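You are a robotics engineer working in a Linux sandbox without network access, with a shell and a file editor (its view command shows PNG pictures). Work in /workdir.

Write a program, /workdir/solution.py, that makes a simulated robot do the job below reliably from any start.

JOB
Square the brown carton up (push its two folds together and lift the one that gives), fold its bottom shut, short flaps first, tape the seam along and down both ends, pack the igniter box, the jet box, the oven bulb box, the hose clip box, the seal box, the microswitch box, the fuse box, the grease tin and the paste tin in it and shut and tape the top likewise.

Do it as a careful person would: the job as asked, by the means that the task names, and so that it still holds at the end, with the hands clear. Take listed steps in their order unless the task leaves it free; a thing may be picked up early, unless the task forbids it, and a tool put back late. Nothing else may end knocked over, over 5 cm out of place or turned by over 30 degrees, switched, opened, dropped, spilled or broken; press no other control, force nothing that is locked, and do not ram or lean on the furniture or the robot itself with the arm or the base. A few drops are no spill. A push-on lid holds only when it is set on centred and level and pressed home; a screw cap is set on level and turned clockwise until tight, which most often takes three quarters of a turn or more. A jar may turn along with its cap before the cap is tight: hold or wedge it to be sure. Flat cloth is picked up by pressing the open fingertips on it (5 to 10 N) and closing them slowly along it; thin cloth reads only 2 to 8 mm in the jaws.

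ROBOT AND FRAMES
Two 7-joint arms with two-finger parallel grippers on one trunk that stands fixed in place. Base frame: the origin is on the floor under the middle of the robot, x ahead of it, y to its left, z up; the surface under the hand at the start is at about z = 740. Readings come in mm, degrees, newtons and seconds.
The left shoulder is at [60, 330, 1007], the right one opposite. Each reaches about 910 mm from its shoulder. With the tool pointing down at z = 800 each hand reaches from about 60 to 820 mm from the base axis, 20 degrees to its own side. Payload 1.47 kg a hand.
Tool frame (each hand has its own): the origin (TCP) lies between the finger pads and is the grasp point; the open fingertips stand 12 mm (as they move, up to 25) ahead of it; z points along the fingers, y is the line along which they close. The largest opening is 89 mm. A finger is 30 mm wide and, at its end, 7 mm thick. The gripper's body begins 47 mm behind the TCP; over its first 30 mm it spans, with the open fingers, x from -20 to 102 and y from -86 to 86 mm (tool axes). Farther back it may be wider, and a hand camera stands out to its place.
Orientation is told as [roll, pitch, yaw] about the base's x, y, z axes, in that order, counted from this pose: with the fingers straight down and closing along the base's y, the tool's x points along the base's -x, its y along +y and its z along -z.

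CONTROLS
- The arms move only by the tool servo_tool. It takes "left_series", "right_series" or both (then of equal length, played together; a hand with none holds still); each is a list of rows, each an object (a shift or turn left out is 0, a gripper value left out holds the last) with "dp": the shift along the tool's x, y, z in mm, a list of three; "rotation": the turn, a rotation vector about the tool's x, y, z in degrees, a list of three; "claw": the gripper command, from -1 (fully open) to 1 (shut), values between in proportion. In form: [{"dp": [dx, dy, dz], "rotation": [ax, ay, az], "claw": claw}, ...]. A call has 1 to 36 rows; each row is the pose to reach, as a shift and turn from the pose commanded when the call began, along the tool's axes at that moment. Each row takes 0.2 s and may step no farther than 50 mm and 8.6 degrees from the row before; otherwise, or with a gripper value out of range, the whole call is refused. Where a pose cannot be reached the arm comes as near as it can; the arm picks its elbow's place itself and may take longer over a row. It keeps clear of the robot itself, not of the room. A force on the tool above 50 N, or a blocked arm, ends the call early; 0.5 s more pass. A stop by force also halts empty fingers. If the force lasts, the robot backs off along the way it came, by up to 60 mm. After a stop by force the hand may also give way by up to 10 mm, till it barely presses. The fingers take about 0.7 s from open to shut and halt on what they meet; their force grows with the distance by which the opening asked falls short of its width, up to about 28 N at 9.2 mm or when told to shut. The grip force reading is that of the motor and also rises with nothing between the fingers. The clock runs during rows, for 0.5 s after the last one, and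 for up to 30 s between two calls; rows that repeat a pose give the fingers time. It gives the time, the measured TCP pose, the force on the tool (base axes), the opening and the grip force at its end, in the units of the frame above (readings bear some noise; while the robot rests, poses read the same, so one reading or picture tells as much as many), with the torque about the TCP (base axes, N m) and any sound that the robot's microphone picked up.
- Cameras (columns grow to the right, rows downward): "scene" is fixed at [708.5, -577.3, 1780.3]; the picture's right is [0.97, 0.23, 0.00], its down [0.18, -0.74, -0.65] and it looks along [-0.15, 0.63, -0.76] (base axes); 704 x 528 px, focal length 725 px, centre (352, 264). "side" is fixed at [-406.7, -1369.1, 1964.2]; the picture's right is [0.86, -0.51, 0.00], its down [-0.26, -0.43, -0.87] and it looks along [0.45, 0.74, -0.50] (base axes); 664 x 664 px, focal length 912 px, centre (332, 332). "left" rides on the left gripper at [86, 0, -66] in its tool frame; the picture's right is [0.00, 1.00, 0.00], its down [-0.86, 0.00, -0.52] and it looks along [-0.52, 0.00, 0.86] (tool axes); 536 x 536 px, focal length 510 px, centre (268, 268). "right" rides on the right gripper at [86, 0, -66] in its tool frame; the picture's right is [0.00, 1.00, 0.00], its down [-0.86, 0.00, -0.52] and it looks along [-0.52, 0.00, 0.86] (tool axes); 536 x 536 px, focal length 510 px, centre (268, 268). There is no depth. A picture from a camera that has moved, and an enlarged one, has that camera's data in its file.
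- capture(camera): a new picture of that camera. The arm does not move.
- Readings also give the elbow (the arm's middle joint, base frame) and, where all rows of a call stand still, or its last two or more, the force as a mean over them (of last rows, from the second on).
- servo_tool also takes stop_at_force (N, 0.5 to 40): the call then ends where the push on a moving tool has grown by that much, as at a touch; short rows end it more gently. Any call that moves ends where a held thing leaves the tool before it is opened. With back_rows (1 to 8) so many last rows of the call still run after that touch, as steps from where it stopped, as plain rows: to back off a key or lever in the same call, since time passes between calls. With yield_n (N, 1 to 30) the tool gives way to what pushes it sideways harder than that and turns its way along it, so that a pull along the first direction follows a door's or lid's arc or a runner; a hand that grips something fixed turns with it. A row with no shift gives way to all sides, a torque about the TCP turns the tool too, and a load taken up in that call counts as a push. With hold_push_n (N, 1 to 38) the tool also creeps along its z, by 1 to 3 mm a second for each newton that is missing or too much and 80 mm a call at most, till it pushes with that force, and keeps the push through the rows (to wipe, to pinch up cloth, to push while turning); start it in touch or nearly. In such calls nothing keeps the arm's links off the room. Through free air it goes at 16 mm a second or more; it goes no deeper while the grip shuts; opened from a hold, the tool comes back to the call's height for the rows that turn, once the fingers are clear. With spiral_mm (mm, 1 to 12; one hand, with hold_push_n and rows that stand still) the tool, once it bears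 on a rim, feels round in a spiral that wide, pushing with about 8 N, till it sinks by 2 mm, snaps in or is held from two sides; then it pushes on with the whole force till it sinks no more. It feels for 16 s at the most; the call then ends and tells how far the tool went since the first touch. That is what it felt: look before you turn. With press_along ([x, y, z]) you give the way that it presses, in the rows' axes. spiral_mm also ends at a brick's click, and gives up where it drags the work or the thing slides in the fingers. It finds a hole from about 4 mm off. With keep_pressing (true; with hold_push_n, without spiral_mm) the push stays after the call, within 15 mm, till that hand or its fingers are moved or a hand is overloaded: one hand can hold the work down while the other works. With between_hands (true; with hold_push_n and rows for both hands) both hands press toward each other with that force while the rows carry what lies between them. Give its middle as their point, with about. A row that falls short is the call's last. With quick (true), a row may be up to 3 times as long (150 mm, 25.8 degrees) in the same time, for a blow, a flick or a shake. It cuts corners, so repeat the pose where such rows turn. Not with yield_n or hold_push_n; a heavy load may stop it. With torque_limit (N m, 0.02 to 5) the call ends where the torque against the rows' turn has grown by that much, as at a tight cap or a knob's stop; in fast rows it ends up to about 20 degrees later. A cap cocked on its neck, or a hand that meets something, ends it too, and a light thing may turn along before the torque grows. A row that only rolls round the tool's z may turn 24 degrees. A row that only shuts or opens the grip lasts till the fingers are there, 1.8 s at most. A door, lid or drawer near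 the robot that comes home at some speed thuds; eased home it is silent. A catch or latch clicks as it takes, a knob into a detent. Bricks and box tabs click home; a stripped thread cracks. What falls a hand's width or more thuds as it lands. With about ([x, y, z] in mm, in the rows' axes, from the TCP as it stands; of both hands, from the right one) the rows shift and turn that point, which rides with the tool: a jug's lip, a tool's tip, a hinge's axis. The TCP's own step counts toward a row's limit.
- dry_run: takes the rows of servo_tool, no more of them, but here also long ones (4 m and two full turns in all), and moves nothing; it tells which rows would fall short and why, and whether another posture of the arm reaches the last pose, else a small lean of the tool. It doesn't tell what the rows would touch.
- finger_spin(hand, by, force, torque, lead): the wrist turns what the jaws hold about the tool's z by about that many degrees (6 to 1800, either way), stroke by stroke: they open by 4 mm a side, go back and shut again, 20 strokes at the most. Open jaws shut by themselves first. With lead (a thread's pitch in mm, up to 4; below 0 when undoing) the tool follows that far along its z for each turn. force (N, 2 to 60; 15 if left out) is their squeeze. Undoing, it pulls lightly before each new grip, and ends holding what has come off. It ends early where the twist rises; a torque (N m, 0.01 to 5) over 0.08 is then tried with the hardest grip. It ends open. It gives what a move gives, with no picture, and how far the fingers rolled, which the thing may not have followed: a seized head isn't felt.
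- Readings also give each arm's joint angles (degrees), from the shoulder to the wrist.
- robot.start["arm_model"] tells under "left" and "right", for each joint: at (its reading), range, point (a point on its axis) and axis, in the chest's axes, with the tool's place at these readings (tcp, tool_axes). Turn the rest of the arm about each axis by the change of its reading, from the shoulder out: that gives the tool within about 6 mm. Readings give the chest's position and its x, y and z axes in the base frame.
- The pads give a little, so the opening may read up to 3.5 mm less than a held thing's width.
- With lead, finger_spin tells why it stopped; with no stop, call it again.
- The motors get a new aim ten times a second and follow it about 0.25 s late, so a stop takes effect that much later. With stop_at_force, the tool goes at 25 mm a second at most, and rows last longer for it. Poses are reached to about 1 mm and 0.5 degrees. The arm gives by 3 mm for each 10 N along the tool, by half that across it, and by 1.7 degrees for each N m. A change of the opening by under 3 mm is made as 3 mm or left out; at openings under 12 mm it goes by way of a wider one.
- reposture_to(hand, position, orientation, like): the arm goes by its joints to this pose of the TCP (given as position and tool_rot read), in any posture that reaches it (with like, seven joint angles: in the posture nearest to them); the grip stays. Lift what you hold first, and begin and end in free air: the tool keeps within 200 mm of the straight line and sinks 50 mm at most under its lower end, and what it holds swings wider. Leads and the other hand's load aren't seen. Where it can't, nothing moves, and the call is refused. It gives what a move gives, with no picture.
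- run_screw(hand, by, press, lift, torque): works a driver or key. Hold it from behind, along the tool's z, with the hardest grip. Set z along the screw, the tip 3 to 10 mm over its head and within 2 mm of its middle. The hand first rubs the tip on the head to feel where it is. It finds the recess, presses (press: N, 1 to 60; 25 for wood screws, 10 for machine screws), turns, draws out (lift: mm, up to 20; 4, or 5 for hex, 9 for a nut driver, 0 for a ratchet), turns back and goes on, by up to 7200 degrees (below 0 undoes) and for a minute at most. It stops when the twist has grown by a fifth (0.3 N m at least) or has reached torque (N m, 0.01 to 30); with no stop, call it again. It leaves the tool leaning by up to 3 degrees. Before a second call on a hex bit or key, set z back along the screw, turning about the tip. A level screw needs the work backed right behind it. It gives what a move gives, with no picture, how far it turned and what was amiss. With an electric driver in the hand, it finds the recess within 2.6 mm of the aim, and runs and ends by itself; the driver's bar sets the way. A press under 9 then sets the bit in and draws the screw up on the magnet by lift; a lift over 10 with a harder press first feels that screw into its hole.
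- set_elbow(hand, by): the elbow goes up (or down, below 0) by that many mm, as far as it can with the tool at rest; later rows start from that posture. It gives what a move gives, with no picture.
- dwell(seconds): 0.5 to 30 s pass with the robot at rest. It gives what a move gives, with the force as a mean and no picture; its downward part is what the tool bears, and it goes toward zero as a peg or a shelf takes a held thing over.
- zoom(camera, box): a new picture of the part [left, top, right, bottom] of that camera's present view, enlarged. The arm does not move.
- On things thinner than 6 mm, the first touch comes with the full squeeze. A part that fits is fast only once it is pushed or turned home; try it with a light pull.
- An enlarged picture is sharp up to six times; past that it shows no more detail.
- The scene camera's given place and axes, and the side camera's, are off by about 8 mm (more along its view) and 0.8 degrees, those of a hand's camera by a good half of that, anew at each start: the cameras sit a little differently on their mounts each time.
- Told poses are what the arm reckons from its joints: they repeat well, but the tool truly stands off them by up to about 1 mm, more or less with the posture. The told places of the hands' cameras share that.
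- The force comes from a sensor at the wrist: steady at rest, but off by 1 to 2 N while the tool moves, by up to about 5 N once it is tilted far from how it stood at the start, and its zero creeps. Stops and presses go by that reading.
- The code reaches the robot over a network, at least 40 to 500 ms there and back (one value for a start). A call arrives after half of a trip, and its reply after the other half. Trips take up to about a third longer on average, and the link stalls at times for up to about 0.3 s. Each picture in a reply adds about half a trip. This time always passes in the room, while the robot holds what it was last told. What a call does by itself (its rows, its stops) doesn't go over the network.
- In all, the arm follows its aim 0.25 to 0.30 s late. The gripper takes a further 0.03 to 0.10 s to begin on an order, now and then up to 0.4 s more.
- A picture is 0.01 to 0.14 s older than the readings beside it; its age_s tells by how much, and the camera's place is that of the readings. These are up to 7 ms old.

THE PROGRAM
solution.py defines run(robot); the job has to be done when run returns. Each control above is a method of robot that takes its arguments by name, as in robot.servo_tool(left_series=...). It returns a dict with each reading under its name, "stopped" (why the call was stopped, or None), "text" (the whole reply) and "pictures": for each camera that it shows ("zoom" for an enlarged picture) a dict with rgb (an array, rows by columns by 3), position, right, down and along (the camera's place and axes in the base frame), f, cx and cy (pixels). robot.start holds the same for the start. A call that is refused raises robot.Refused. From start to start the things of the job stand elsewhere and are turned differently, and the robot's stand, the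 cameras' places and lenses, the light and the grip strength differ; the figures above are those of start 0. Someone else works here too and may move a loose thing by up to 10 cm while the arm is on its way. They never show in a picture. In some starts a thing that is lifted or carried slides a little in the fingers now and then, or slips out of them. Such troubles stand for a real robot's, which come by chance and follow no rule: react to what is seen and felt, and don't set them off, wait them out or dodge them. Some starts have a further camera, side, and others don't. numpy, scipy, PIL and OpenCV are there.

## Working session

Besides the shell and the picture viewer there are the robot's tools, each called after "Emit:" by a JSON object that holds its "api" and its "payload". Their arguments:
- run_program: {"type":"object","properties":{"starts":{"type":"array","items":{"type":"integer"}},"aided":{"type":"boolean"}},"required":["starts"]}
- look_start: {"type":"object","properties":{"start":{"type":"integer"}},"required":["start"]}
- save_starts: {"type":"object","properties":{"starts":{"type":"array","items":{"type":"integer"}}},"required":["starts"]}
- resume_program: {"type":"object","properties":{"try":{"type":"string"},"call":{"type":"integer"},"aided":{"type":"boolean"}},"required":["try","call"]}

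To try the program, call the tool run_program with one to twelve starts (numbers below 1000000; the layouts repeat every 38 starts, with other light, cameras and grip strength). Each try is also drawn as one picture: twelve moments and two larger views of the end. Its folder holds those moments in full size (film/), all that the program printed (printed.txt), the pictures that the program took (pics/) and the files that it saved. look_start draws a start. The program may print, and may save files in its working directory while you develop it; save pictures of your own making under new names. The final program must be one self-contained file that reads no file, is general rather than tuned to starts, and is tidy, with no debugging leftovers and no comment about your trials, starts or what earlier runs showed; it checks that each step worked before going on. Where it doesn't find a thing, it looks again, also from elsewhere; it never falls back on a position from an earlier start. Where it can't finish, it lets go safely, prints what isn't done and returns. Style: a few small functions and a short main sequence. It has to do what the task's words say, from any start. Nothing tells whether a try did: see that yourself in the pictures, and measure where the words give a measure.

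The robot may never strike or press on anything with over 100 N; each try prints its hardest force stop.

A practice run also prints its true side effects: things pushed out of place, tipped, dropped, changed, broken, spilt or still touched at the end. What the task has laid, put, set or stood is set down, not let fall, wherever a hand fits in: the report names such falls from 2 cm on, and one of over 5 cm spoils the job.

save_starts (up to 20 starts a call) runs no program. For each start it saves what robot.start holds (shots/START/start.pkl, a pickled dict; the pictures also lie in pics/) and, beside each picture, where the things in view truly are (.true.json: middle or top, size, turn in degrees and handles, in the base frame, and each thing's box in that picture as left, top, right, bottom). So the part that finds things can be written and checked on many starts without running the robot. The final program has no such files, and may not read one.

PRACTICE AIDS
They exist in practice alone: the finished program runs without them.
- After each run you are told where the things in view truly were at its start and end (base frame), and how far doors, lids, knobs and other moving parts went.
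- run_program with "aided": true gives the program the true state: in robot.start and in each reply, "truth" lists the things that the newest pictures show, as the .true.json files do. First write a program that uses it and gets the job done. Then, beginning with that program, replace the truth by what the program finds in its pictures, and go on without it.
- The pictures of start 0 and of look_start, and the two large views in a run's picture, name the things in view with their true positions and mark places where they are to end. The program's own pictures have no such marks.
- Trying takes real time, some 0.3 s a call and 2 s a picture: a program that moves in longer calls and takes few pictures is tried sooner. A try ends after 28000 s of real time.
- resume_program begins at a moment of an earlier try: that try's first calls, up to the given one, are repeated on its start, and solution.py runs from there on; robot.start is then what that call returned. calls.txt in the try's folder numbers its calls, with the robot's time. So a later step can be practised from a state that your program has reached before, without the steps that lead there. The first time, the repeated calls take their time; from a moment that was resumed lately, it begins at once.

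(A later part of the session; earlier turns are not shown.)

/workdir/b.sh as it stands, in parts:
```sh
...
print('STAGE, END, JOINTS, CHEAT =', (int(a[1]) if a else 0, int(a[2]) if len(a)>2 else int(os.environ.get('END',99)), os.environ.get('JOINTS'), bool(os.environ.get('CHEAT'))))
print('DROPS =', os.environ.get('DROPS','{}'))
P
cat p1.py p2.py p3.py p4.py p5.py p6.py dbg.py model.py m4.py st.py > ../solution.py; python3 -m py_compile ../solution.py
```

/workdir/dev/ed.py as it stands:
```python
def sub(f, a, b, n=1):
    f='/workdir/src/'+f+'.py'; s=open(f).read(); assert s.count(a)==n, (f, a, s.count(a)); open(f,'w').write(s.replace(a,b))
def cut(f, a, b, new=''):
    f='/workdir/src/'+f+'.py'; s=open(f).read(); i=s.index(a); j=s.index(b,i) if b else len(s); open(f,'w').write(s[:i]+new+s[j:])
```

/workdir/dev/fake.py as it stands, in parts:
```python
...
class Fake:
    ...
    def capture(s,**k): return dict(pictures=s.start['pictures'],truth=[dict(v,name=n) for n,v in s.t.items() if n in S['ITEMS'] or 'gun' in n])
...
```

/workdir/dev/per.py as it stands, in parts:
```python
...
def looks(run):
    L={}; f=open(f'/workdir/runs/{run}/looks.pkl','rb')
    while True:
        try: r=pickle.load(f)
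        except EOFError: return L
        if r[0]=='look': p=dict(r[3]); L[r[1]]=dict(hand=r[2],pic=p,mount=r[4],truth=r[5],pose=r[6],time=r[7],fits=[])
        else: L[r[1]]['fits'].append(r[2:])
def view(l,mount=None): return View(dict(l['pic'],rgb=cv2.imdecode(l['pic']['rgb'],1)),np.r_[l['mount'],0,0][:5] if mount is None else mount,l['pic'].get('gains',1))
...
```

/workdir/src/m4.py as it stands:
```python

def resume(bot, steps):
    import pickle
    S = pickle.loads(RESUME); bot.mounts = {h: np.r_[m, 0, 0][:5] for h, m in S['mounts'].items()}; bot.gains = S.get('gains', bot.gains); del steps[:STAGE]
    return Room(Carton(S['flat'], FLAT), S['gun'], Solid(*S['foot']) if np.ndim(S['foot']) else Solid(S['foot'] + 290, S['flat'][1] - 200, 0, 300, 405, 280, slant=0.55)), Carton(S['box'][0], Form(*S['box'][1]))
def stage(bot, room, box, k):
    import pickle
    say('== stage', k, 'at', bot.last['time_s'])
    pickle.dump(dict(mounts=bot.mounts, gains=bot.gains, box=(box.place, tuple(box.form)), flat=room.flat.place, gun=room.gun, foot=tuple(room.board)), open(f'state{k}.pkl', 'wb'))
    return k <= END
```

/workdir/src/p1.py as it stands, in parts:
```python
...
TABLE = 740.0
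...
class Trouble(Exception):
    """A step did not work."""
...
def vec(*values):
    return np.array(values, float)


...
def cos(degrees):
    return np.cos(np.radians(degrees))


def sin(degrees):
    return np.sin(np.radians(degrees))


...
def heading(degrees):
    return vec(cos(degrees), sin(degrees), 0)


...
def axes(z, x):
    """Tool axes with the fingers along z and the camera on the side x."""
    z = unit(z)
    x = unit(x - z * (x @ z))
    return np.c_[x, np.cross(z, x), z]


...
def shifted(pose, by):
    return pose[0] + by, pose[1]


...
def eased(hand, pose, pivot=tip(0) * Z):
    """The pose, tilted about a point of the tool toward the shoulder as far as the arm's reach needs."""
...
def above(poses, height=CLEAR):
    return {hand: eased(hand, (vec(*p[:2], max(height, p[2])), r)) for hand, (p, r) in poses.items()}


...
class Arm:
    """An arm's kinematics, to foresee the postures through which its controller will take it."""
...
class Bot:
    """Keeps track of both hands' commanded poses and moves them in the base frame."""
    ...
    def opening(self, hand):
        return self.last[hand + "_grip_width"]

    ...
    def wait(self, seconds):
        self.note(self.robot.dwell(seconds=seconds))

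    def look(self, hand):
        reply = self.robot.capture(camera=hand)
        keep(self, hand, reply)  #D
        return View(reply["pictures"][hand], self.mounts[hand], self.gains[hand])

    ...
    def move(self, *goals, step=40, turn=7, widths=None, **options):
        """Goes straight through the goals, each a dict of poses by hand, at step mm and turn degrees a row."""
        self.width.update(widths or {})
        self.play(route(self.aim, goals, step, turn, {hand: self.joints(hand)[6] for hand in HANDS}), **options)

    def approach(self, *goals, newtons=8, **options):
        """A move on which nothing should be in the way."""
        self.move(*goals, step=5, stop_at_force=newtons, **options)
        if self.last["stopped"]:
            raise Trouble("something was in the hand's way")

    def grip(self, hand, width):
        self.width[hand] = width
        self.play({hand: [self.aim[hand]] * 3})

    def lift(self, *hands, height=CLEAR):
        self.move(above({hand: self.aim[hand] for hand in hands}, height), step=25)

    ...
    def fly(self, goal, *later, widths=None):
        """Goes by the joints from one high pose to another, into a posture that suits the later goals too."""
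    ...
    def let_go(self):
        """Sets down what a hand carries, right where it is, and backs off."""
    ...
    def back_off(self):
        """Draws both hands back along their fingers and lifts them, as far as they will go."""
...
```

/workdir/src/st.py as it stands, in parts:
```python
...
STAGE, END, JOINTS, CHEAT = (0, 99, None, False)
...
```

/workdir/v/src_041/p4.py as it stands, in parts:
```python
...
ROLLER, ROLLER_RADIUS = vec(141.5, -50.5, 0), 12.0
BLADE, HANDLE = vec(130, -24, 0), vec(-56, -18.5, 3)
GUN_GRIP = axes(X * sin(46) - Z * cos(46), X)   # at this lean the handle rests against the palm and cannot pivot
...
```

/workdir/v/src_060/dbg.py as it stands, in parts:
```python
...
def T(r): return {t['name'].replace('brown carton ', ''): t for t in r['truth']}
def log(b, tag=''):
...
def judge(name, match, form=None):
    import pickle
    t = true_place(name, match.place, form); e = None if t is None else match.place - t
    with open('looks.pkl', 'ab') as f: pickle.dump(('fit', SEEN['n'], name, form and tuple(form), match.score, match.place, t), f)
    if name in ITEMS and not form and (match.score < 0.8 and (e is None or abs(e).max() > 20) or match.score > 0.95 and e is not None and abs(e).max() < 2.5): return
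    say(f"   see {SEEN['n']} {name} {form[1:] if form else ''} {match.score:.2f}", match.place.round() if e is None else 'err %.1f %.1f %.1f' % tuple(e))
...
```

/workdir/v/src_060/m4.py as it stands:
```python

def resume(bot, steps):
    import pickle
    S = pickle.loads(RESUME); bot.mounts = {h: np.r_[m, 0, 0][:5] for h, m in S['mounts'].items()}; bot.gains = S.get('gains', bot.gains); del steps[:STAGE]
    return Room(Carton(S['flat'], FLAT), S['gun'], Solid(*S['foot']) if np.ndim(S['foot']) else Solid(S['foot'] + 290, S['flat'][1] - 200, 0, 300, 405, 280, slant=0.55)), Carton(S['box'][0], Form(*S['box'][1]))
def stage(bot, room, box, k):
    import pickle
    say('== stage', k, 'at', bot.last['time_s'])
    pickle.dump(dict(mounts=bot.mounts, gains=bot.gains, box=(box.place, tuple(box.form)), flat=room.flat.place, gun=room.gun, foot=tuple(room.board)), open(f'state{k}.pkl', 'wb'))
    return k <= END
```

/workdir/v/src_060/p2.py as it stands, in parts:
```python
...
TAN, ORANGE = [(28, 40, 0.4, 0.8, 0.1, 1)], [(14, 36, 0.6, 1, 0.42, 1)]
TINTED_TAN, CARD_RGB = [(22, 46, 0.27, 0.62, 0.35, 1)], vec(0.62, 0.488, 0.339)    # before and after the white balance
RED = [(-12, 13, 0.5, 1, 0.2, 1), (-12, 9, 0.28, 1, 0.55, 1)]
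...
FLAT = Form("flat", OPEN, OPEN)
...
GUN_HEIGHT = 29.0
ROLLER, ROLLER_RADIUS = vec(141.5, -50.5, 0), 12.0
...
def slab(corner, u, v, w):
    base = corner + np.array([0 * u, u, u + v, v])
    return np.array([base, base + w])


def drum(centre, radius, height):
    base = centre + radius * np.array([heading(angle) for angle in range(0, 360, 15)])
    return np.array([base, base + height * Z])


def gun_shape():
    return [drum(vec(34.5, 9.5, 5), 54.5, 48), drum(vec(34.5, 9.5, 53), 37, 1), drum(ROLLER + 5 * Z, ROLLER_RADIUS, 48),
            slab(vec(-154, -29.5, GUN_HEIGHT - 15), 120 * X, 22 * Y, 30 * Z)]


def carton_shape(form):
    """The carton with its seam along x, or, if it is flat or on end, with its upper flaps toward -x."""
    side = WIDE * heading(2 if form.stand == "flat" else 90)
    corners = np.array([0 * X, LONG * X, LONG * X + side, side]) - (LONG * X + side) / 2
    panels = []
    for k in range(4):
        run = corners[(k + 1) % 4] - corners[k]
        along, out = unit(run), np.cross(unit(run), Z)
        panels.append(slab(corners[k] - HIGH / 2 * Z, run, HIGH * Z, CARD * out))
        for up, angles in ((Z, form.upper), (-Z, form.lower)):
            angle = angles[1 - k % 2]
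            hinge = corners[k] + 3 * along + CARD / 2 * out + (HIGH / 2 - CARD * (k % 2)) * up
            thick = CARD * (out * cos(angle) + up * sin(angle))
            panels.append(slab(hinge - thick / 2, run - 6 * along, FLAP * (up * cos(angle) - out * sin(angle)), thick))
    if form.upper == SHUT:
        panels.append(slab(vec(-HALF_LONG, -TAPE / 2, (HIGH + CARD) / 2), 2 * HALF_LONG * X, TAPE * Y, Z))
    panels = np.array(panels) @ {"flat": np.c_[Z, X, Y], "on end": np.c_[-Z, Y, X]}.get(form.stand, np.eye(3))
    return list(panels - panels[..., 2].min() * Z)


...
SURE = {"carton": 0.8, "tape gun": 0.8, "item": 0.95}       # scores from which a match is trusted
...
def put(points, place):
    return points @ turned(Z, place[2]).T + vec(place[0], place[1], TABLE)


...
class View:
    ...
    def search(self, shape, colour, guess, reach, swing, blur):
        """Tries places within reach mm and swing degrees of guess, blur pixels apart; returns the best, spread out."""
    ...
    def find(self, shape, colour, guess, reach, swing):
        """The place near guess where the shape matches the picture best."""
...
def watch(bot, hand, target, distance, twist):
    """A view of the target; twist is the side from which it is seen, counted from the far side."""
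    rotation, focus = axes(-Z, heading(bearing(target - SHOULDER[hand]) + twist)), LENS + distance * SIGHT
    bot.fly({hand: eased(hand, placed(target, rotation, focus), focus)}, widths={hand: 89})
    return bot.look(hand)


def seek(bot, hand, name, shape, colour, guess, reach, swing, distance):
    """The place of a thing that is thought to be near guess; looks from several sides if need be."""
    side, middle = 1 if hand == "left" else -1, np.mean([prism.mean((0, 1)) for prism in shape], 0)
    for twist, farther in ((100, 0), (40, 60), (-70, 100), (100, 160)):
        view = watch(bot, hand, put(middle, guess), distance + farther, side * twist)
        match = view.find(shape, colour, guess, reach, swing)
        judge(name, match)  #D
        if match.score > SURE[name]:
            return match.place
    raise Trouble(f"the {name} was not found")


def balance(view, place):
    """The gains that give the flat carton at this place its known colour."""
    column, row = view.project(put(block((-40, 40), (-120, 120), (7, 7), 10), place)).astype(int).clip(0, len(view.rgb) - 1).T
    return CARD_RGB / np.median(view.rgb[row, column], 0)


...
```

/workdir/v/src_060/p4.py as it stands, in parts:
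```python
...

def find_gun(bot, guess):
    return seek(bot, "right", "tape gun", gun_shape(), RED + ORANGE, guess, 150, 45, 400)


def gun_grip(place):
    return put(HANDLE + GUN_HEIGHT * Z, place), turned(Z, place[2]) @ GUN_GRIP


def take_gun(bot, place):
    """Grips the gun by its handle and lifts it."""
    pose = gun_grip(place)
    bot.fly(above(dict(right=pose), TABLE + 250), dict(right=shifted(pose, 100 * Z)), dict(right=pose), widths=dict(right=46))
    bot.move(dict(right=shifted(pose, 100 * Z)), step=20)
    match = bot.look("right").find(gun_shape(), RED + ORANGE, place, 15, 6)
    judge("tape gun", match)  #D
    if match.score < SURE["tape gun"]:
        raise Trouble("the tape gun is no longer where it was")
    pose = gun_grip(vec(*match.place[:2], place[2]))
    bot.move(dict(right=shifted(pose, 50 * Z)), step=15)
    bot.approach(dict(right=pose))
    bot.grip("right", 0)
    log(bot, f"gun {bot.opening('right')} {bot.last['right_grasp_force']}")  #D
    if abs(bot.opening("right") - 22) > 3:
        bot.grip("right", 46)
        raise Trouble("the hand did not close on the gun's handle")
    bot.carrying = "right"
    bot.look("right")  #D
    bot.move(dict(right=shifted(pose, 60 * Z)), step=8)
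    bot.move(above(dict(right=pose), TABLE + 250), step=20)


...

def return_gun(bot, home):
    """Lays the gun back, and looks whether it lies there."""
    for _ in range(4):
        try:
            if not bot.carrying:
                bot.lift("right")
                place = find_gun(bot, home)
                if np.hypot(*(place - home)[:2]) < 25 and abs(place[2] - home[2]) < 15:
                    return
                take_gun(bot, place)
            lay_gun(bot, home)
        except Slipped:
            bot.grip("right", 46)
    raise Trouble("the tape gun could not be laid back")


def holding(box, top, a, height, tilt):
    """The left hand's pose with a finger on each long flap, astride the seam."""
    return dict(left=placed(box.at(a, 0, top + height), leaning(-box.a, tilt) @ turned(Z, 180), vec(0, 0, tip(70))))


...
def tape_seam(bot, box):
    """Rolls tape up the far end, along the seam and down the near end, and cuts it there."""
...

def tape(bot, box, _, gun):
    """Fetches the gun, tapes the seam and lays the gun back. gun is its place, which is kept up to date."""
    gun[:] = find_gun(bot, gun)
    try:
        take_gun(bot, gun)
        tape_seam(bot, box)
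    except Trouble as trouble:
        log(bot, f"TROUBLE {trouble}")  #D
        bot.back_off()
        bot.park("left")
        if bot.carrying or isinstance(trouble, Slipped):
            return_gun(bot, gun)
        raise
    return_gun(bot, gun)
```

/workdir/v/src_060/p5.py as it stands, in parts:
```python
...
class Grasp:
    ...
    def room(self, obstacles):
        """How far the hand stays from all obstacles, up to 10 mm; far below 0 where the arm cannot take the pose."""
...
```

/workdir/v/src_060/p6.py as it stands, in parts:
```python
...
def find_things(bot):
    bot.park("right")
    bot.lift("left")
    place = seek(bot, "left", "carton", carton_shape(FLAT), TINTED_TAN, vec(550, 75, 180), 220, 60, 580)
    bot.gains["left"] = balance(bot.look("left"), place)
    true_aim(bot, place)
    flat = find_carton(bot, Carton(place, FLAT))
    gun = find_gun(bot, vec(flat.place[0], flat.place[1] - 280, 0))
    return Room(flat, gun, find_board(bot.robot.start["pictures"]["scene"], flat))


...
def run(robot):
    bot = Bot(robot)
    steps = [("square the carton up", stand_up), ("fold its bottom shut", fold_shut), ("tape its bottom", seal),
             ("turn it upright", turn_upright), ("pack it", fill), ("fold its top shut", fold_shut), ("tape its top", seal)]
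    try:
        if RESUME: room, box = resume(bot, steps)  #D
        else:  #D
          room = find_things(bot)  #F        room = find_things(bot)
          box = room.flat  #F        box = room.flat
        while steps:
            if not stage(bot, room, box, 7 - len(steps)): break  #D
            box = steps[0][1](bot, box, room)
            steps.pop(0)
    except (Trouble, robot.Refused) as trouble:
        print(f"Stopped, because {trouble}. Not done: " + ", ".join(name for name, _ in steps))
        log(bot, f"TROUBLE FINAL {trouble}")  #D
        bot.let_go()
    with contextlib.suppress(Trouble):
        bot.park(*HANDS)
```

```bash
cd /workdir/dev && python3 - <<'E'
from ed import *
cut('p2','def gun_shape():','def carton_shape(','''def gun_shape(over=False):
    """The gun as it lies on its side plate, or turned over with the plate on top."""
    parts = [drum(vec(34.5, 9.5, 5), 54.5, 48), drum(vec(34.5, 9.5, 53), 37, 1), drum(ROLLER + 5 * Z, ROLLER_RADIUS, 48),
             slab(vec(-154, -29.5, GUN_HEIGHT - 15), 120 * X, 22 * Y, 30 * Z)]
    plate = np.array([[(x, y, z) for x, y in ((-38, -26), (142, -56), (146, -48), (65, 22), (-38, 22))] for z in (0, 3)])
    return [prism * (1, -1, -1) + 56 * Z for prism in (*parts, plate)] if over else parts


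''')
E
python3 - <<'E'
from per import *
L=looks('046_start8')
for n in (8,9,10,11,12,13,14,17,18):
    if L[n]['hand']!='right': continue
    v=view(L[n]); t=time.time()
    print(n,*[ '%.2f %s'%tuple(v.find(gun_shape(o),RED+ORANGE,vec(684,-204,22),250,180)) for o in (0,1)],round(time.time()-t,1))
E
```

```text
Still running in the background as job /tmp/bash_jobs.1000/506b3bbc3db1 (pid 11060).
```

```bash
cat /tmp/bash_jobs.1000/506b3bbc3db1/stdout; top -bn1 | head -12; nproc
```

```text
top - 20:50:06 up 11:09,  0 users,  load average: 1.12, 1.02, 0.83
Tasks: 83 total, 2 running, 81 sleep, 0 d-sleep, 0 stopped, 0 zombie
%Cpu(s): 34.9 us, 16.3 sy,  0.0 ni, 44.2 id,  0.0 wa,  0.0 hi,  0.0 si,  4.7 st 
MiB Mem :   3984.7 total,   3423.3 free,    612.3 used,    146.2 buff/cache     
MiB Swap:      0.0 total,      0.0 free,      0.0 used.   3372.4 avail Mem 

  PID USER      PR  NI    VIRT    RES    SHR S  %CPU  %MEM     TIME+ COMMAND
11063 agent     20   0  778736 310928  55984 R  92.7   7.6   9:44.71 python3.13
    1 root      10 -10   66532  14188   9928 S   0.0   0.3   2:09.21 process_a+
    2 root      20   0       0      0      0 S   0.0   0.0   0:00.01 kthreadd
    3 root      20   0       0      0      0 S   0.0   0.0   0:00.00 pool_work+
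    4 root       0 -20       0      0      0 I   0.0   0.0   0:00.00 kworker/R+
2
```

```bash
kill -- -$(cat /tmp/bash_jobs.1000/506b3bbc3db1/pid); cd /workdir/dev; cat > t1.py <<'E'
from per import *
L=looks('046_start8'); print([(n,l['hand']) for n,l in L.items()],flush=True)
v=view(L[14]); t=time.time()
print(v.search(gun_shape(1),RED+ORANGE,vec(684,-204,22),250,10,11),time.time()-t,flush=True)
E
timeout 100 python3 t1.py
```

```text
[(1, 'left'), (2, 'left'), (3, 'right'), (4, 'left'), (5, 'left'), (6, 'left'), (7, 'left'), (8, 'left'), (9, 'right'), (10, 'right'), (11, 'right'), (12, 'right'), (13, 'right'), (14, 'right'), (15, 'right'), (16, 'left'), (17, 'right'), (18, 'right'), (19, 'right'), (20, 'right'), (21, 'left'), (22, 'right'), (23, 'right'), (24, 'right'), (25, 'right'), (26, 'left')]
([Match(score=np.float32(0.86525553), place=array([ 819.4, -401.9,   22. ])), Match(score=np.float32(0.83398527), place=array([ 840.2, -422.8,   32. ])), Match(score=np.float32(0.830078), place=array([ 736.1, -433.2,   12. ]))], np.float64(10.783633475854943), np.float64(3.809109211173411)) 0.7119016647338867
```

```bash
cd /workdir/dev; cat > t1.py <<'E'
from per import *
L=looks('046_start8')
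for n in (9,13,14,15,17,18):
    v=view(L[n]); t=time.time()
    print(n,*[ '%.2f %s'%tuple(v.find(gun_shape(o),RED+ORANGE,vec(684,-204,22),250,180)) for o in (0,1)],round(time.time()-t,1),flush=True)
E
timeout 500 python3 t1.py
```

```text
9 1.15 [ 684.7 -203.    21.7] 0.77 [ 693.2 -150.9  -39.9] 33.9
13 0.61 [ 815.5 -391.6 -156.3] 0.57 [ 736.3 -395.5   39.8] 23.7
14 0.69 [ 813.1 -436.6  123.1] 0.98 [ 859.3 -298.3  188.8] 20.2
15 0.69 [ 815.  -393.7 -154.8] 0.65 [ 790.8 -420.   171.8] 13.0
17 0.54 [ 833.8 -413.9  128.5] 0.48 [ 828.6 -229.8 -122.6] 33.8
18 0.64 [ 814.3 -389.2 -152.9] 0.57 [ 736.5 -395.2   39.6] 24.0
```

```bash
cd /workdir/dev && python3 - <<'E'
from ed import *
cut('p2','def seek(','def balance(','''def seek(bot, hand, name, shapes, colour, guess, reach, swing, nearest):
    """The place of a thing that is thought to be near guess, and which of the shapes it has; looks from several sides."""
    side = 1 if hand == "left" else -1
    for twist, distance in zip((100, 40, -70, 100), np.linspace(nearest, 680, 4)):
        view = watch(bot, hand, put(0 * Z, guess), distance, side * twist)
        matches = [view.find(shape, colour, guess, reach, swing) for shape in shapes]
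        best = int(np.argmax([match.score for match in matches]))
        judge(name, matches[best], best and (0, "over"))  #D
        if matches[best].score > SURE[name]:
            return matches[best].place, best
    raise Trouble(f"the {name} was not found")


''')
sub('p6','''    place = seek(bot, "left", "carton", carton_shape(FLAT), TINTED_TAN''','''    place, _ = seek(bot, "left", "carton", [carton_shape(FLAT)], TINTED_TAN''')
sub('p6','''    gun = find_gun(bot''','''    gun, _ = find_gun(bot''')
cut('p4','def find_gun(','def gun_grip(','''def find_gun(bot, guess, reach=150, swing=45):
    """Where the gun lies, and whether it has turned over."""
    return seek(bot, "right", "tape gun", [gun_shape(), gun_shape(over=True)], RED + ORANGE, guess, reach, swing, 400)


''')
cut('p4','def take_gun(','def holding(','''def grip_handle(bot, pose):
    bot.move(dict(right=shifted(pose, 50 * Z)), step=15)
    bot.approach(dict(right=pose))
    bot.grip("right", 0)
    log(bot, f"gun {bot.opening('right')} {bot.last['right_grasp_force']}")  #D
    if abs(bot.opening("right") - 22) > 3:
        bot.grip("right", 46)
        raise Trouble("the hand did not close on the gun's handle")
    bot.carrying = "right"


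def release_handle(bot, pose):
    bot.move(dict(right=shifted(pose, -1 * Z)), step=4, stop_at_force=6)
    bot.carrying = None
    bot.grip("right", 46)
    bot.move(dict(right=shifted(pose, 100 * Z)), step=15)


def take_gun(bot, place):
    """Grips the gun by its handle and lifts it."""
    pose = gun_grip(place)
    bot.fly(above(dict(right=pose), TABLE + 250), dict(right=shifted(pose, 100 * Z)), dict(right=pose), widths=dict(right=46))
    bot.move(dict(right=shifted(pose, 100 * Z)), step=20)
    match = bot.look("right").find(gun_shape(), RED + ORANGE, place, 15, 6)
    judge("tape gun", match)  #D
    if match.score < SURE["tape gun"]:
        raise Trouble("the tape gun is no longer where it was")
    pose = gun_grip(vec(*match.place[:2], place[2]))
    grip_handle(bot, pose)
    bot.look("right")  #D
    bot.move(dict(right=shifted(pose, 60 * Z)), step=8)
    bot.move(above(dict(right=pose), TABLE + 250), step=20)


def lay_gun(bot, place):
    pose = gun_grip(place)
    bot.fly(above(dict(right=pose), TABLE + 250), dict(right=shifted(pose, 100 * Z)), dict(right=pose))
    bot.move(dict(right=shifted(pose, 100 * Z)), dict(right=shifted(pose, 30 * Z)), step=20)
    release_handle(bot, pose)


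def retrieve_gun(bot, place, over, home):
    """Lifts a fallen gun by the end of its handle, so that it swings down in the jaws, and lays it on its plate at home."""
    def raised(angle, lean):
        point, nose = HANDLE_END + 270 * vec(1 - cos(angle), 0, sin(angle)), heading(home[2])
        return dict(right=(put(point, home), axes(nose * sin(lean) - Z * cos(lean), nose)))

    side = -1 if over else 1
    pose = eased("right", (put(HANDLE_END * (1, side, 1), place), axes(-Z, side * heading(place[2]))), 0 * Z)
    high = put(vec(-30, -80, 320), home)
    hanging = [dict(right=eased("right", (high, axes(-Z, nose)), 0 * Z)) for nose in (pose[1][:, 0], heading(home[2]))]
    path = [dict(right=shifted(pose, 50 * Z)), *hanging, *(raised(angle, min(angle - 5, 45)) for angle in range(80, 0, -15))]
    bot.fly(above(dict(right=pose), TABLE + 250), dict(right=pose), *path, widths=dict(right=56))
    grip_handle(bot, pose)
    for goal in path: bot.move(goal, step=12, turn=4); gunlog(bot)  #F    bot.move(*path, step=12, turn=4)
    release_handle(bot, raised(0, 0)["right"])


def return_gun(bot, home):
    """Lays the gun back, and fetches it anew till it is seen to lie there."""
    for _ in range(4):
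        try:
            if bot.carrying:
                lay_gun(bot, home)
            bot.lift("right")
            place, over = find_gun(bot, home, 280, 180)
            if not over and np.hypot(*(place - home)[:2]) < 20 and abs(place[2] - home[2]) < 12:
                return
            retrieve_gun(bot, *find_gun(bot, place, 30, 15), home)
        except Trouble as trouble:
            print(f"laying the tape gun back: {trouble}")
            log(bot, f"TROUBLE {trouble}")  #D
            bot.let_go()
    raise Trouble("the tape gun could not be laid back")


''')
cut('p4','def tape(bot','    try:\n        take_gun','''def tape(bot, box, _, home):
    """Fetches the gun, tapes the seam and lays the gun back. If somebody has moved the gun, its home follows part way."""
    place, _ = find_gun(bot, home)
    home[:] = place + (home - place) / max(1, np.hypot(*(home - place)[:2]) / 35, abs(home[2] - place[2]) / 18)
''')
sub('p4','take_gun(bot, gun)','take_gun(bot, place)')
s=open('/workdir/src/p4.py').read().replace('return_gun(bot, gun)','return_gun(bot, home)'); open('/workdir/src/p4.py','w').write(s)
sub('p2','BLADE, HANDLE = vec(130, -24, 0), vec(-56, -18.5, 3)','BLADE, HANDLE, HANDLE_END = vec(130, -24, 0), vec(-56, -18.5, 3), vec(-128, -18.5, GUN_HEIGHT)')
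E
cat >> ../src/dbg.py <<'E'

def gunlog(bot):
    import os
    g = T(bot.robot.capture(camera='right')).get('red tape gun', {}) if GUNS else {}
    log(bot, f"  hang {bot.pose('right')[0].round()} {bot.opening('right')} {g.get('centre')} yaw {g.get('yaw')} tilt {g.get('tilt')}")
def guntest(bot, box, room):
    class Now(Exception): pass
    way, rep = Arm.way, Bot.reposture
    for frac in GUNS:
        place, _ = find_gun(bot, room.gun); take_gun(bot, place)
        def w(a, now, goal, step):
            J = list(way(a, now, goal, 10 if step == 45 else step))
            if step != 45: yield from J; return
            yield from J[:int(frac * len(J))][::-3][::-1]; raise Now
        Arm.way = w; fly = Bot.fly
        Bot.fly = lambda b, g, *l, **k: fly(b, g, *l, **k) if 'right' in g else None
        mv, pr = Bot.move, Bot.press; Bot.move = Bot.press = lambda *a, **k: None
        try: tape_seam(bot, box)
        except Now: pass
        Arm.way, Bot.fly, Bot.move, Bot.press = way, fly, mv, pr
        bot.carrying = None; bot.grip('right', 27); bot.wait(1); log(bot, f"DROP {frac} {bot.pose('right')[0].round()}"); bot.grip('right', 46)
        bot.back_off(); return_gun(bot, room.gun)
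    raise Trouble('test over')
E
cd .. && python3 - <<'E'
s=open('b.sh').read().replace("print('DROPS =', os.environ.get('DROPS','{}'))","print('DROPS =', os.environ.get('DROPS','{}'))\nprint('GUNS =', os.environ.get('GUNS','[]'))"); open('b.sh','w').write(s)
s=open('src/m4.py').read().replace("del steps[:STAGE]","del steps[:STAGE]\n    if GUNS: steps[0] = ('test', guntest)"); open('src/m4.py','w').write(s)
s=open('src/p6.py').read().replace("            box = steps[0][1](bot, box, room)","            box = (guntest if GUNS and len(steps) == 5 else steps[0][1])(bot, box, room)  #F            box = steps[0][1](bot, box, room)"); open('src/p6.py','w').write(s)
s=open('src/m4.py').read().replace("\n    if GUNS: steps[0] = ('test', guntest)",""); open('src/m4.py','w').write(s)
E
GUNS='[0,0.35,0.65,1]' ./b.sh; tail -22 src/p4.py
```

```text
    bot.park(hand)
    on, off = (np.median([view.sample(view.hsv.transpose(2, 0, 1), 1, view.project(box.at(end * HALF_LONG, c, box.top) - depths[:, None] * Z), 0)
                          for c in spots], 0) for spots in ((-12, -6, 0, 6, 12), (-50, -40, 40, 50)))
    say("sat", end, (on[::6] * 100).astype(int), (off[::16] * 100).astype(int))  #D
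    return depths[np.argmin(np.r_[on - off > 0.08, False][1:])]


def tape(bot, box, _, home):
    """Fetches the gun, tapes the seam and lays the gun back. If somebody has moved the gun, its home follows part way."""
    place, _ = find_gun(bot, home)
    home[:] = place + (home - place) / max(1, np.hypot(*(home - place)[:2]) / 35, abs(home[2] - place[2]) / 18)
    try:
        take_gun(bot, place)
        tape_seam(bot, box)
    except Trouble as trouble:
        log(bot, f"TROUBLE {trouble}")  #D
        bot.back_off()
        bot.park("left")
        if bot.carrying or isinstance(trouble, Slipped):
            return_gun(bot, home)
        raise
    return_gun(bot, home)
```

Emit:
{"api": "run_program", "payload": {"starts": [6,8,13,27], "aided": true}}

```text
start 6: the program ran to its end; ended at 943 s after 277 calls; force stops 0; side effects: none; picture: runs/060_start6/film.png
truly, at the start (base frame, mm): brown carton middle [582.0, 98.0, 742.0], turned -94.0 degrees; igniter box middle [619.0, 369.0, 758.0], turned 161.0 degrees; brown carton inside top [538.0, 101.0, 818.0], turned -94.0 degrees; jet box middle [532.0, 282.0, 754.0], turned 12.0 degrees; oven bulb box middle [879.0, 381.0, 757.0], turned 74.0 degrees; hose clip box middle [609.0, 271.0, 756.0], turned 24.0 degrees; seal box middle [796.0, 102.0, 753.0], turned 130.0 degrees; microswitch box middle [694.0, 337.0, 755.0], turned 66.0 degrees; fuse box middle [778.0, 360.0, 752.0], turned -87.0 degrees; grease tin middle [828.0, 282.0, 756.0], turned -124.0 degrees; paste tin middle [710.0, 251.0, 756.0], turned 174.0 degrees; brown carton back bottom flap middle [484.0, -46.0, 751.0], turned to 0.0 degrees (shut 90.0, open 0.0); brown carton right bottom flap middle [485.0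, -81.0, 744.0], turned to -0.0 degrees (shut 90.0, open 0.0); brown carton back wall middle [572.0, -52.0, 751.0], turned to 178.0 degrees (shut 90.0, open 0.0); brown carton right wall middle [570.0, -87.0, 744.0], turned to 2.0 degrees (shut 90.0, open 0.0); brown carton front bottom flap middle [494.0, 104.0, 742.0], turned to 0.0 degrees (shut 90.0, open 0.0)
truly, at the end (base frame, mm): brown carton middle [561.0, 60.0, 866.0], turned 166.0 degrees; igniter box middle [619.0, 369.0, 758.0], turned 161.0 degrees; brown carton inside top [543.0, -14.0, 911.0], turned 166.0 degrees; jet box middle [532.0, 282.0, 754.0], turned 12.0 degrees; oven bulb box middle [879.0, 381.0, 757.0], turned 74.0 degrees; hose clip box middle [609.0, 276.0, 756.0], turned 23.0 degrees; seal box middle [796.0, 102.0, 753.0], turned 130.0 degrees; microswitch box middle [694.0, 337.0, 755.0], turned 66.0 degrees; fuse box middle [778.0, 360.0, 752.0], turned -87.0 degrees; grease tin middle [828.0, 282.0, 756.0], turned -124.0 degrees; paste tin middle [710.0, 251.0, 756.0], turned 174.0 degrees; brown carton back bottom flap middle [527.0, -60.0, 942.0], turned to 49.8 degrees (shut 90.0, open 0.0); brown carton front bottom flap middle [554.0, 32.0, 942.0], turned to 49.2 degrees (shut 90.0, open 0.0); brown carton back wall middle [520.0, -88.0, 866.0], turned to 91.7 degrees (shut 90.0, open 0.0); brown carton right bottom flap middle [469.0, 3.0, 914.0], turned to 89.4 degrees (shut 90.0, open 0.0); brown carton right wall middle [432.0, 13.0, 866.0], turned to 88.3 degrees (shut 90.0, open 0.0)
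truly, parts that move: brown carton back bottom flap turns from 90 (shut) to 0 (open) degrees: 0 at the start, 0 to 88.9 on the way, 49.8 at the end; brown carton right bottom flap turns from 90 (shut) to 0 (open) degrees: -0 at the start, -0 to 149.6 on the way, 89.4 at the end; brown carton back wall turns from 90 (shut) to 0 (open) degrees: 178 at the start, 77.5 to 178 on the way, 91.7 at the end; brown carton right wall turns from 90 (shut) to 0 (open) degrees: 2 at the start, 2 to 135 on the way, 88.3 at the end; brown carton front bottom flap turns from 90 (shut) to 0 (open) degrees: 0 at the start, 0 to 87.9 on the way, 49.2 at the end; brown carton left bottom flap turns from 90 (shut) to 0 (open) degrees: 0 at the start, 0 to 150.5 on the way, 90 at the end; brown carton left wall turns from 90 (shut) to 0 (open) degrees: 2 at the start, 2 to 135 on the way, 88.3 at the end; brown carton left top flap turns from 90 (shut) to 0 (open) degrees: 0 at the start, 0 to 0 on the way, 0 at the end
laying the tape gun back: the tape gun was not found
laying the tape gun back: the tape gun was not found
laying the tape gun back: the tape gun was not found
laying the tape gun back: the tape gun was not found
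Stopped, because the tape gun could not be laid back. Not done: tape its bottom, turn it upright, pack it, fold its top shut, tape its top

start 8: the program ran to its end; ended at 933 s after 309 calls; force stops 0; side effects: none; picture: runs/060_start8/film.png
truly, at the start (base frame, mm): brown carton middle [625.0, 150.0, 742.0], turned -89.0 degrees; igniter box middle [510.0, 376.0, 758.0], turned -47.0 degrees; brown carton inside top [580.0, 149.0, 818.0], turned -89.0 degrees; jet box middle [510.0, 297.0, 754.0], turned -86.0 degrees; oven bulb box middle [613.0, 376.0, 757.0], turned -161.0 degrees; hose clip box middle [698.0, 380.0, 756.0], turned 94.0 degrees; seal box middle [863.0, 378.0, 753.0], turned -11.0 degrees; microswitch box middle [691.0, 312.0, 755.0], turned 81.0 degrees; fuse box middle [825.0, 213.0, 752.0], turned -162.0 degrees; grease tin middle [778.0, 328.0, 756.0], turned -175.0 degrees; paste tin middle [824.0, 141.0, 756.0], turned -85.0 degrees; brown carton back bottom flap middle [539.0, -2.0, 751.0], turned to 0.0 degrees (shut 90.0, open 0.0); brown carton back wall middle [627.0, 0.0, 751.0], turned to 178.0 degrees (shut 90.0, open 0.0); brown carton back top flap middle [716.0, 2.0, 751.0], turned to 0.0 degrees (shut 90.0, open 0.0); red tape gun middle [684.0, -204.0, 769.0], turned 22.0 degrees; brown carton front bottom flap middle [536.0, 148.0, 742.0], turned to 0.0 degrees (shut 90.0, open 0.0)
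truly, at the end (base frame, mm): brown carton middle [277.0, 233.0, 166.0], turned 27.0 degrees; igniter box middle [510.0, 376.0, 758.0], turned -47.0 degrees; brown carton inside top [270.0, 201.0, 84.0], turned 27.0 degrees; jet box middle [510.0, 297.0, 754.0], turned -86.0 degrees; oven bulb box middle [613.0, 376.0, 757.0], turned -161.0 degrees; hose clip box middle [698.0, 380.0, 756.0], turned 94.0 degrees; seal box middle [863.0, 378.0, 753.0], turned -11.0 degrees; microswitch box middle [691.0, 312.0, 755.0], turned 81.0 degrees; fuse box middle [825.0, 213.0, 752.0], turned -162.0 degrees; grease tin middle [778.0, 328.0, 756.0], turned -175.0 degrees; paste tin middle [824.0, 141.0, 756.0], turned -85.0 degrees; red tape gun middle [713.0, -205.0, 789.0], turned 4.0 degrees
truly, parts that move: brown carton back bottom flap turns from 90 (shut) to 0 (open) degrees: 0 at the start, 0 to 85 on the way, 47.5 at the end; brown carton back wall turns from 90 (shut) to 0 (open) degrees: 178 at the start, 67.8 to 178 on the way, 92.6 at the end; brown carton back top flap turns from 90 (shut) to 0 (open) degrees: 0 at the start, -0.5 to 0.7 on the way, -0.5 at the end; brown carton front bottom flap turns from 90 (shut) to 0 (open) degrees: 0 at the start, 0 to 86.7 on the way, 48.3 at the end; brown carton left bottom flap turns from 90 (shut) to 0 (open) degrees: 0 at the start, 0 to 150.5 on the way, 90 at the end; brown carton left wall turns from 90 (shut) to 0 (open) degrees: 2 at the start, 2 to 135 on the way, 87.4 at the end; brown carton left top flap turns from 90 (shut) to 0 (open) degrees: 0 at the start, 0 to 0 on the way, 0 at the end; brown carton right bottom flap turns from 90 (shut) to 0 (open) degrees: -0 at the start, -0 to 150.3 on the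 way, 89.9 at the end
laying the tape gun back: stopped in row 6 (right hand): the held thing left the tool; the commanded pose is now the measured one
laying the tape gun back: stopped in row 4 (right hand): the held thing left the tool; the commanded pose is now the measured one
laying the tape gun back: stopped in row 12 (right hand): the held thing left the tool; the commanded pose is now the measured one
laying the tape gun back: the tape gun was not found
laying the tape gun back: the tape gun was not found
Stopped, because the tape gun could not be laid back. Not done: tape its bottom, turn it upright, pack it, fold its top shut, tape its top

start 13: the program ran to its end; ended at 838 s after 235 calls; force stops 1, the hardest at 50 N; side effects: none; picture: runs/060_start13/film.png
truly, at the start (base frame, mm): brown carton middle [514.0, 51.0, 742.0], turned -73.0 degrees; igniter box middle [411.0, 352.0, 758.0], turned -129.0 degrees; brown carton inside top [472.0, 37.0, 818.0], turned -73.0 degrees; jet box middle [683.0, 301.0, 754.0], turned 154.0 degrees; oven bulb box middle [495.0, 399.0, 757.0], turned 70.0 degrees; hose clip box middle [808.0, 221.0, 756.0], turned 70.0 degrees; seal box middle [508.0, 315.0, 753.0], turned -11.0 degrees; microswitch box middle [609.0, 356.0, 755.0], turned 170.0 degrees; fuse box middle [534.0, 242.0, 752.0], turned -79.0 degrees; grease tin middle [662.0, 215.0, 756.0], turned 41.0 degrees; paste tin middle [829.0, 327.0, 756.0], turned 125.0 degrees; brown carton back bottom flap middle [474.0, -119.0, 751.0], turned to 0.0 degrees (shut 90.0, open 0.0); brown carton back wall middle [559.0, -92.0, 751.0], turned to 178.0 degrees (shut 90.0, open 0.0); brown carton right bottom flap middle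 [489.0, -151.0, 744.0], turned to -0.0 degrees (shut 90.0, open 0.0); brown carton front bottom flap middle [430.0, 24.0, 742.0], turned to 0.0 degrees (shut 90.0, open 0.0); brown carton left bottom flap middle [423.0, 59.0, 748.0], turned to 0.0 degrees (shut 90.0, open 0.0)
truly, at the end (base frame, mm): brown carton middle [562.0, 1.0, 866.0], turned 165.0 degrees; igniter box middle [411.0, 352.0, 758.0], turned -129.0 degrees; brown carton inside top [542.0, -74.0, 911.0], turned 165.0 degrees; jet box middle [683.0, 301.0, 754.0], turned 154.0 degrees; oven bulb box middle [495.0, 399.0, 757.0], turned 70.0 degrees; hose clip box middle [808.0, 221.0, 756.0], turned 70.0 degrees; seal box middle [508.0, 315.0, 753.0], turned -11.0 degrees; microswitch box middle [609.0, 356.0, 755.0], turned 170.0 degrees; fuse box middle [534.0, 242.0, 752.0], turned -79.0 degrees; grease tin middle [662.0, 215.0, 756.0], turned 41.0 degrees; paste tin middle [829.0, 327.0, 756.0], turned 125.0 degrees; brown carton back bottom flap middle [524.0, -118.0, 941.0], turned to 50.9 degrees (shut 90.0, open 0.0); brown carton back wall middle [517.0, -146.0, 866.0], turned to 92.4 degrees (shut 90.0, open 0.0); brown carton right bottom flap middle [468.0, -56.0, 914.0], turned to 89.2 degrees (shut 90.0, open 0.0); red tape gun middle [444.0, -462.0, 767.0], turned 62.0 degrees; brown carton left bottom flap middle [611.0, -90.0, 913.0], turned to 90.3 degrees (shut 90.0, open 0.0)
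truly, parts that move: brown carton back bottom flap turns from 90 (shut) to 0 (open) degrees: 0 at the start, 0 to 90 on the way, 50.9 at the end; brown carton back wall turns from 90 (shut) to 0 (open) degrees: 178 at the start, 66.2 to 178 on the way, 92.4 at the end; brown carton right bottom flap turns from 90 (shut) to 0 (open) degrees: -0 at the start, -0 to 149 on the way, 89.2 at the end; brown carton front bottom flap turns from 90 (shut) to 0 (open) degrees: 0 at the start, 0 to 84.1 on the way, 47.1 at the end; brown carton left bottom flap turns from 90 (shut) to 0 (open) degrees: 0 at the start, 0 to 150.8 on the way, 90.3 at the end; brown carton right wall turns from 90 (shut) to 0 (open) degrees: 2 at the start, 2 to 135 on the way, 87.6 at the end; brown carton left top flap turns from 90 (shut) to 0 (open) degrees: 0 at the start, 0 to 0 on the way, 0 at the end; brown carton front top flap turns from 90 (shut) to 0 (open) degrees: 0 at the start, 0 to 0.4 on the way, 0.4 at the end
square_up: stopped in row 10 (right hand): the force on the tool passed its limit at 50 N (the readings are from after the stop); the commanded pose is now the measured one
laying the tape gun back: the tape gun was not found
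laying the tape gun back: the tape gun was not found
laying the tape gun back: the tape gun was not found
laying the tape gun back: the tape gun was not found
Stopped, because the tape gun could not be laid back. Not done: tape its bottom, turn it upright, pack it, fold its top shut, tape its top

start 27: the program ran to its end; ended at 739 s after 291 calls; force stops 0; side effects: none; picture: runs/060_start27/film.png
truly, at the start (base frame, mm): brown carton middle [469.0, 228.0, 742.0], turned -85.0 degrees; igniter box middle [525.0, 425.0, 758.0], turned 139.0 degrees; brown carton inside top [424.0, 224.0, 818.0], turned -85.0 degrees; jet box middle [411.0, 525.0, 754.0], turned -14.0 degrees; oven bulb box middle [437.0, 411.0, 757.0], turned -71.0 degrees; hose clip box middle [712.0, 266.0, 756.0], turned 137.0 degrees; seal box middle [664.0, 343.0, 753.0], turned 167.0 degrees; microswitch box middle [609.0, 461.0, 755.0], turned 143.0 degrees; fuse box middle [711.0, 510.0, 752.0], turned 90.0 degrees; grease tin middle [801.0, 484.0, 756.0], turned 150.0 degrees; paste tin middle [729.0, 441.0, 756.0], turned 85.0 degrees; brown carton back bottom flap middle [395.0, 71.0, 751.0], turned to 0.0 degrees (shut 90.0, open 0.0); brown carton right bottom flap middle [402.0, 36.0, 744.0], turned to -0.0 degrees (shut 90.0, open 0.0); brown carton back wall middle [483.0, 79.0, 751.0], turned to 178.0 degrees (shut 90.0, open 0.0); brown carton right wall middle [486.0, 44.0, 744.0], turned to 2.0 degrees (shut 90.0, open 0.0); brown carton front bottom flap middle [380.0, 220.0, 742.0], turned to 0.0 degrees (shut 90.0, open 0.0)
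truly, at the end (base frame, mm): brown carton middle [578.0, 237.0, 866.0], turned 160.0 degrees; igniter box middle [525.0, 425.0, 758.0], turned 139.0 degrees; brown carton inside top [552.0, 165.0, 911.0], turned 160.0 degrees; jet box middle [411.0, 525.0, 754.0], turned -14.0 degrees; oven bulb box middle [437.0, 411.0, 757.0], turned -71.0 degrees; hose clip box middle [712.0, 266.0, 756.0], turned 137.0 degrees; seal box middle [664.0, 343.0, 753.0], turned 167.0 degrees; microswitch box middle [609.0, 461.0, 755.0], turned 143.0 degrees; fuse box middle [711.0, 510.0, 752.0], turned 90.0 degrees; grease tin middle [801.0, 484.0, 756.0], turned 150.0 degrees; paste tin middle [729.0, 441.0, 756.0], turned 85.0 degrees; brown carton right bottom flap middle [481.0, 190.0, 913.0], turned to 89.8 degrees (shut 90.0, open 0.0); brown carton front bottom flap middle [568.0, 210.0, 942.0], turned to 49.6 degrees (shut 90.0, open 0.0); brown carton right wall middle [445.0, 204.0, 866.0], turned to 88.9 degrees (shut 90.0, open 0.0); brown carton back bottom flap middle [532.0, 121.0, 941.0], turned to 50.7 degrees (shut 90.0, open 0.0); brown carton left bottom flap middle [619.0, 140.0, 914.0], turned to 89.2 degrees (shut 90.0, open 0.0)
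truly, parts that move: brown carton back bottom flap turns from 90 (shut) to 0 (open) degrees: 0 at the start, 0 to 87.6 on the way, 50.7 at the end; brown carton right bottom flap turns from 90 (shut) to 0 (open) degrees: -0 at the start, -0 to 150.6 on the way, 89.8 at the end; brown carton back wall turns from 90 (shut) to 0 (open) degrees: 178 at the start, 66.1 to 178 on the way, 91.1 at the end; brown carton right wall turns from 90 (shut) to 0 (open) degrees: 2 at the start, 2 to 135 on the way, 88.9 at the end; brown carton front bottom flap turns from 90 (shut) to 0 (open) degrees: 0 at the start, 0 to 89.3 on the way, 49.6 at the end; brown carton left bottom flap turns from 90 (shut) to 0 (open) degrees: 0 at the start, 0 to 149.4 on the way, 89.2 at the end; brown carton left wall turns from 90 (shut) to 0 (open) degrees: 2 at the start, 2 to 135 on the way, 88.8 at the end; brown carton left top flap turns from 90 (shut) to 0 (open) degrees: 0 at the start, 0 to 0 on the way, 0 at the end
square_up: something was in the hand's way
laying the tape gun back: stopped in row 23 (right hand): the held thing left the tool; the commanded pose is now the measured one
laying the tape gun back: something was in the hand's way
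laying the tape gun back: something was in the hand's way
laying the tape gun back: something was in the hand's way
Stopped, because the tape gun could not be laid back. Not done: tape its bottom, turn it upright, pack it, fold its top shut, tape its top
```

```bash
cd /workdir; for s in 6 8 13 27; do echo == $s; sed -n '1,/== stage 1/p' runs/060_start$s/log.txt | grep -E "see|TROUBLE|STOP|at folds|popped" | cut -c1-200 | head -14; done
```

```text
== 6
   see 1 carton  0.93 err 4.8 7.7 0.9
   see 4 carton ((0, 0), (0, 0)) 0.97 err -1.8 -4.1 0.3
   see 4 carton ((0, 0), (0, 0)) 0.98 err 3.1 5.5 0.4
   see 5 carton ((0, 0), (0, 0)) 1.00 err -2.5 3.7 0.3
   see 6 tape gun  1.01 err 4.3 -1.2 -0.0
#59 at folds F 0,0,0 | 0,0,0 right_wall=2 left_wall=2 back_wall=178 (582, 98, 742, -94, 0)
#64 popped F 0,3,-0 | 0,-3,-0 left_wall=71 right_wall=71 back_wall=109 (581, 82, 792, -94, 28)
   see 7 carton ((0, 0), (0, 0)) 0.92 err 1.5 -0.2 0.9
   see 7 carton ((0, 0), (0, 0)) 0.70 err 12.9 -97.9 0.9
   see 8 carton ((0, 0), (0, 0)) 1.13 err 0.3 1.5 -0.1
   see 8 carton ((0, 0), (0, 0)) 0.77 err -5.9 -16.5 1.8
   see 9 carton ((0, 0), (0, 0)) 1.14 err 0.9 1.1 0.1
   see 9 carton ((0, 0), (0, 0)) 1.13 err -0.3 0.6 0.4
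== 8
   see 1 carton  0.99 err 1.5 0.2 0.3
   see 4 carton ((0, 0), (0, 0)) 1.01 err -4.1 -0.2 0.4
   see 4 carton ((0, 0), (0, 0)) 0.97 err 4.2 0.5 0.6
   see 5 carton ((0, 0), (0, 0)) 0.97 err 0.0 -0.2 0.6
   see 6 tape gun  1.00 err 0.7 0.9 -0.4
#57 at folds F -0,0,0 | -0,0,-0 left_wall=2 right_wall=2 (625, 150, 742, -89, 0)
#62 popped F -0,2,-0 | 0,-2,-1 left_wall=71 right_wall=71 back_wall=109 (625, 130, 793, -89, 27)
   see 7 carton ((0, 0), (0, 0)) 0.92 err -0.6 -3.8 -0.2
   see 7 carton ((0, 0), (0, 0)) 0.64 err 25.6 -101.8 1.5
   see 8 carton ((0, 0), (0, 0)) 1.11 err 0.2 -1.7 -0.6
   see 8 carton ((0, 0), (0, 0)) 0.73 err -9.9 -16.1 -3.4
   see 9 carton ((0, 0), (0, 0)) 1.08 err 0.3 -0.2 -0.5
   see 9 carton ((0, 0), (0, 0)) 1.09 err 0.4 0.0 -0.2
== 13
   see 1 carton  1.04 err 3.6 -4.8 1.0
   see 4 carton ((0, 0), (0, 0)) 1.05 err 0.9 1.3 0.8
   see 4 carton ((0, 0), (0, 0)) 1.03 err 1.8 -2.0 0.9
   see 5 carton ((0, 0), (0, 0)) 1.05 err 0.3 -1.7 0.9
   see 6 tape gun  1.12 err 0.8 0.8 0.1
#62 STOP F 0,0,-0 | 0,-1,-2 left_wall=2 right_wall=2 back_wall=178 ERR-l[0, -1, -45]/8 ERR-r[4, 5, -29]/9 (514, 51, 742, -73, 0) stops so far: 1, the hardest at 50 N stopped in row 10 (right hand): th
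#62 TROUBLE stopped in row 10 (right hand): the force on the tool passed its limit at 50 N (the readings are from after the stop); the commanded pose is now the measured one F 0,0,-0 | 0,-1,-2 left_wa
   see 7 carton ((0, 0), (0, 0)) 0.66 err -25.0 100.7 -1.2
   see 7 carton ((0, 0), (0, 0)) 1.06 err 0.7 -1.7 0.9
#97 at folds F -0,-0,-0 | 0,-0,-0 left_wall=2 right_wall=2 (514, 51, 742, -73, 0) stops so far: 1, the hardest at 50 N
#103 popped F -1,2,-0 | 1,-2,-1 left_wall=71 right_wall=71 back_wall=109 (521, 30, 792, -73, 27) stops so far: 1, the hardest at 50 N
   see 8 carton ((0, 0), (0, 0)) 1.06 err 1.1 -5.7 0.1
   see 8 carton ((0, 0), (0, 0)) 0.78 err 29.9 -100.0 -1.2
#178 STOP F 0,0,0 | 0,0,-0  ERR-l[0, 15, 1]/0 ERR-r[0, -15, 0]/0 (518, 9, 866, -180, 90) stops so far: 1, the hardest at 50 N stopped in row 4 (right hand): the held thing left the tool; the commanded
== 27
   see 1 carton  0.99 err -1.9 1.9 -0.2
   see 4 carton ((0, 0), (0, 0)) 1.00 err 4.7 -0.4 -0.3
   see 4 carton ((0, 0), (0, 0)) 0.99 err -1.3 0.1 -0.3
   see 5 carton ((0, 0), (0, 0)) 1.00 err -0.6 -0.2 -0.5
   see 6 tape gun  1.07 err 2.8 0.5 -0.3
#56 TROUBLE something was in the hand's way F 0,0,0 | -0,0,-0 left_wall=2 right_wall=2 (469, 228, 742, -85, 0) stopped in row 4 (right hand): the force on the tool changed by as much as was asked; the
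   see 7 carton ((0, 0), (0, 0)) 0.64 err -5.6 104.5 -2.0
   see 7 carton ((0, 0), (0, 0)) 0.99 err -1.6 -0.2 -0.4
#87 at folds F 0,-0,-0 | 0,0,0 left_wall=2 right_wall=2 (469, 228, 742, -85, 0)
#92 popped F 0,3,-0 | -0,-3,0 left_wall=71 right_wall=71 back_wall=109 (471, 208, 792, -85, 27)
   see 8 carton ((0, 0), (0, 0)) 1.00 err -0.2 1.8 -0.9
   see 8 carton ((0, 0), (0, 0)) 0.68 err -10.6 -106.4 -5.0
#152 STOP F -0,2,-0 | -0,-2,-0  ERR-l[32, -26, 76]/56 ERR-r[25, -39, 75]/57 (475, 205, 938, -179, 91) stopped in row 18 (right hand): the held thing left the tool; the commanded pose is now the measur
   see 9 carton ((0, 0), (0, 0)) 1.14 err -0.0 -1.9 -0.6
```

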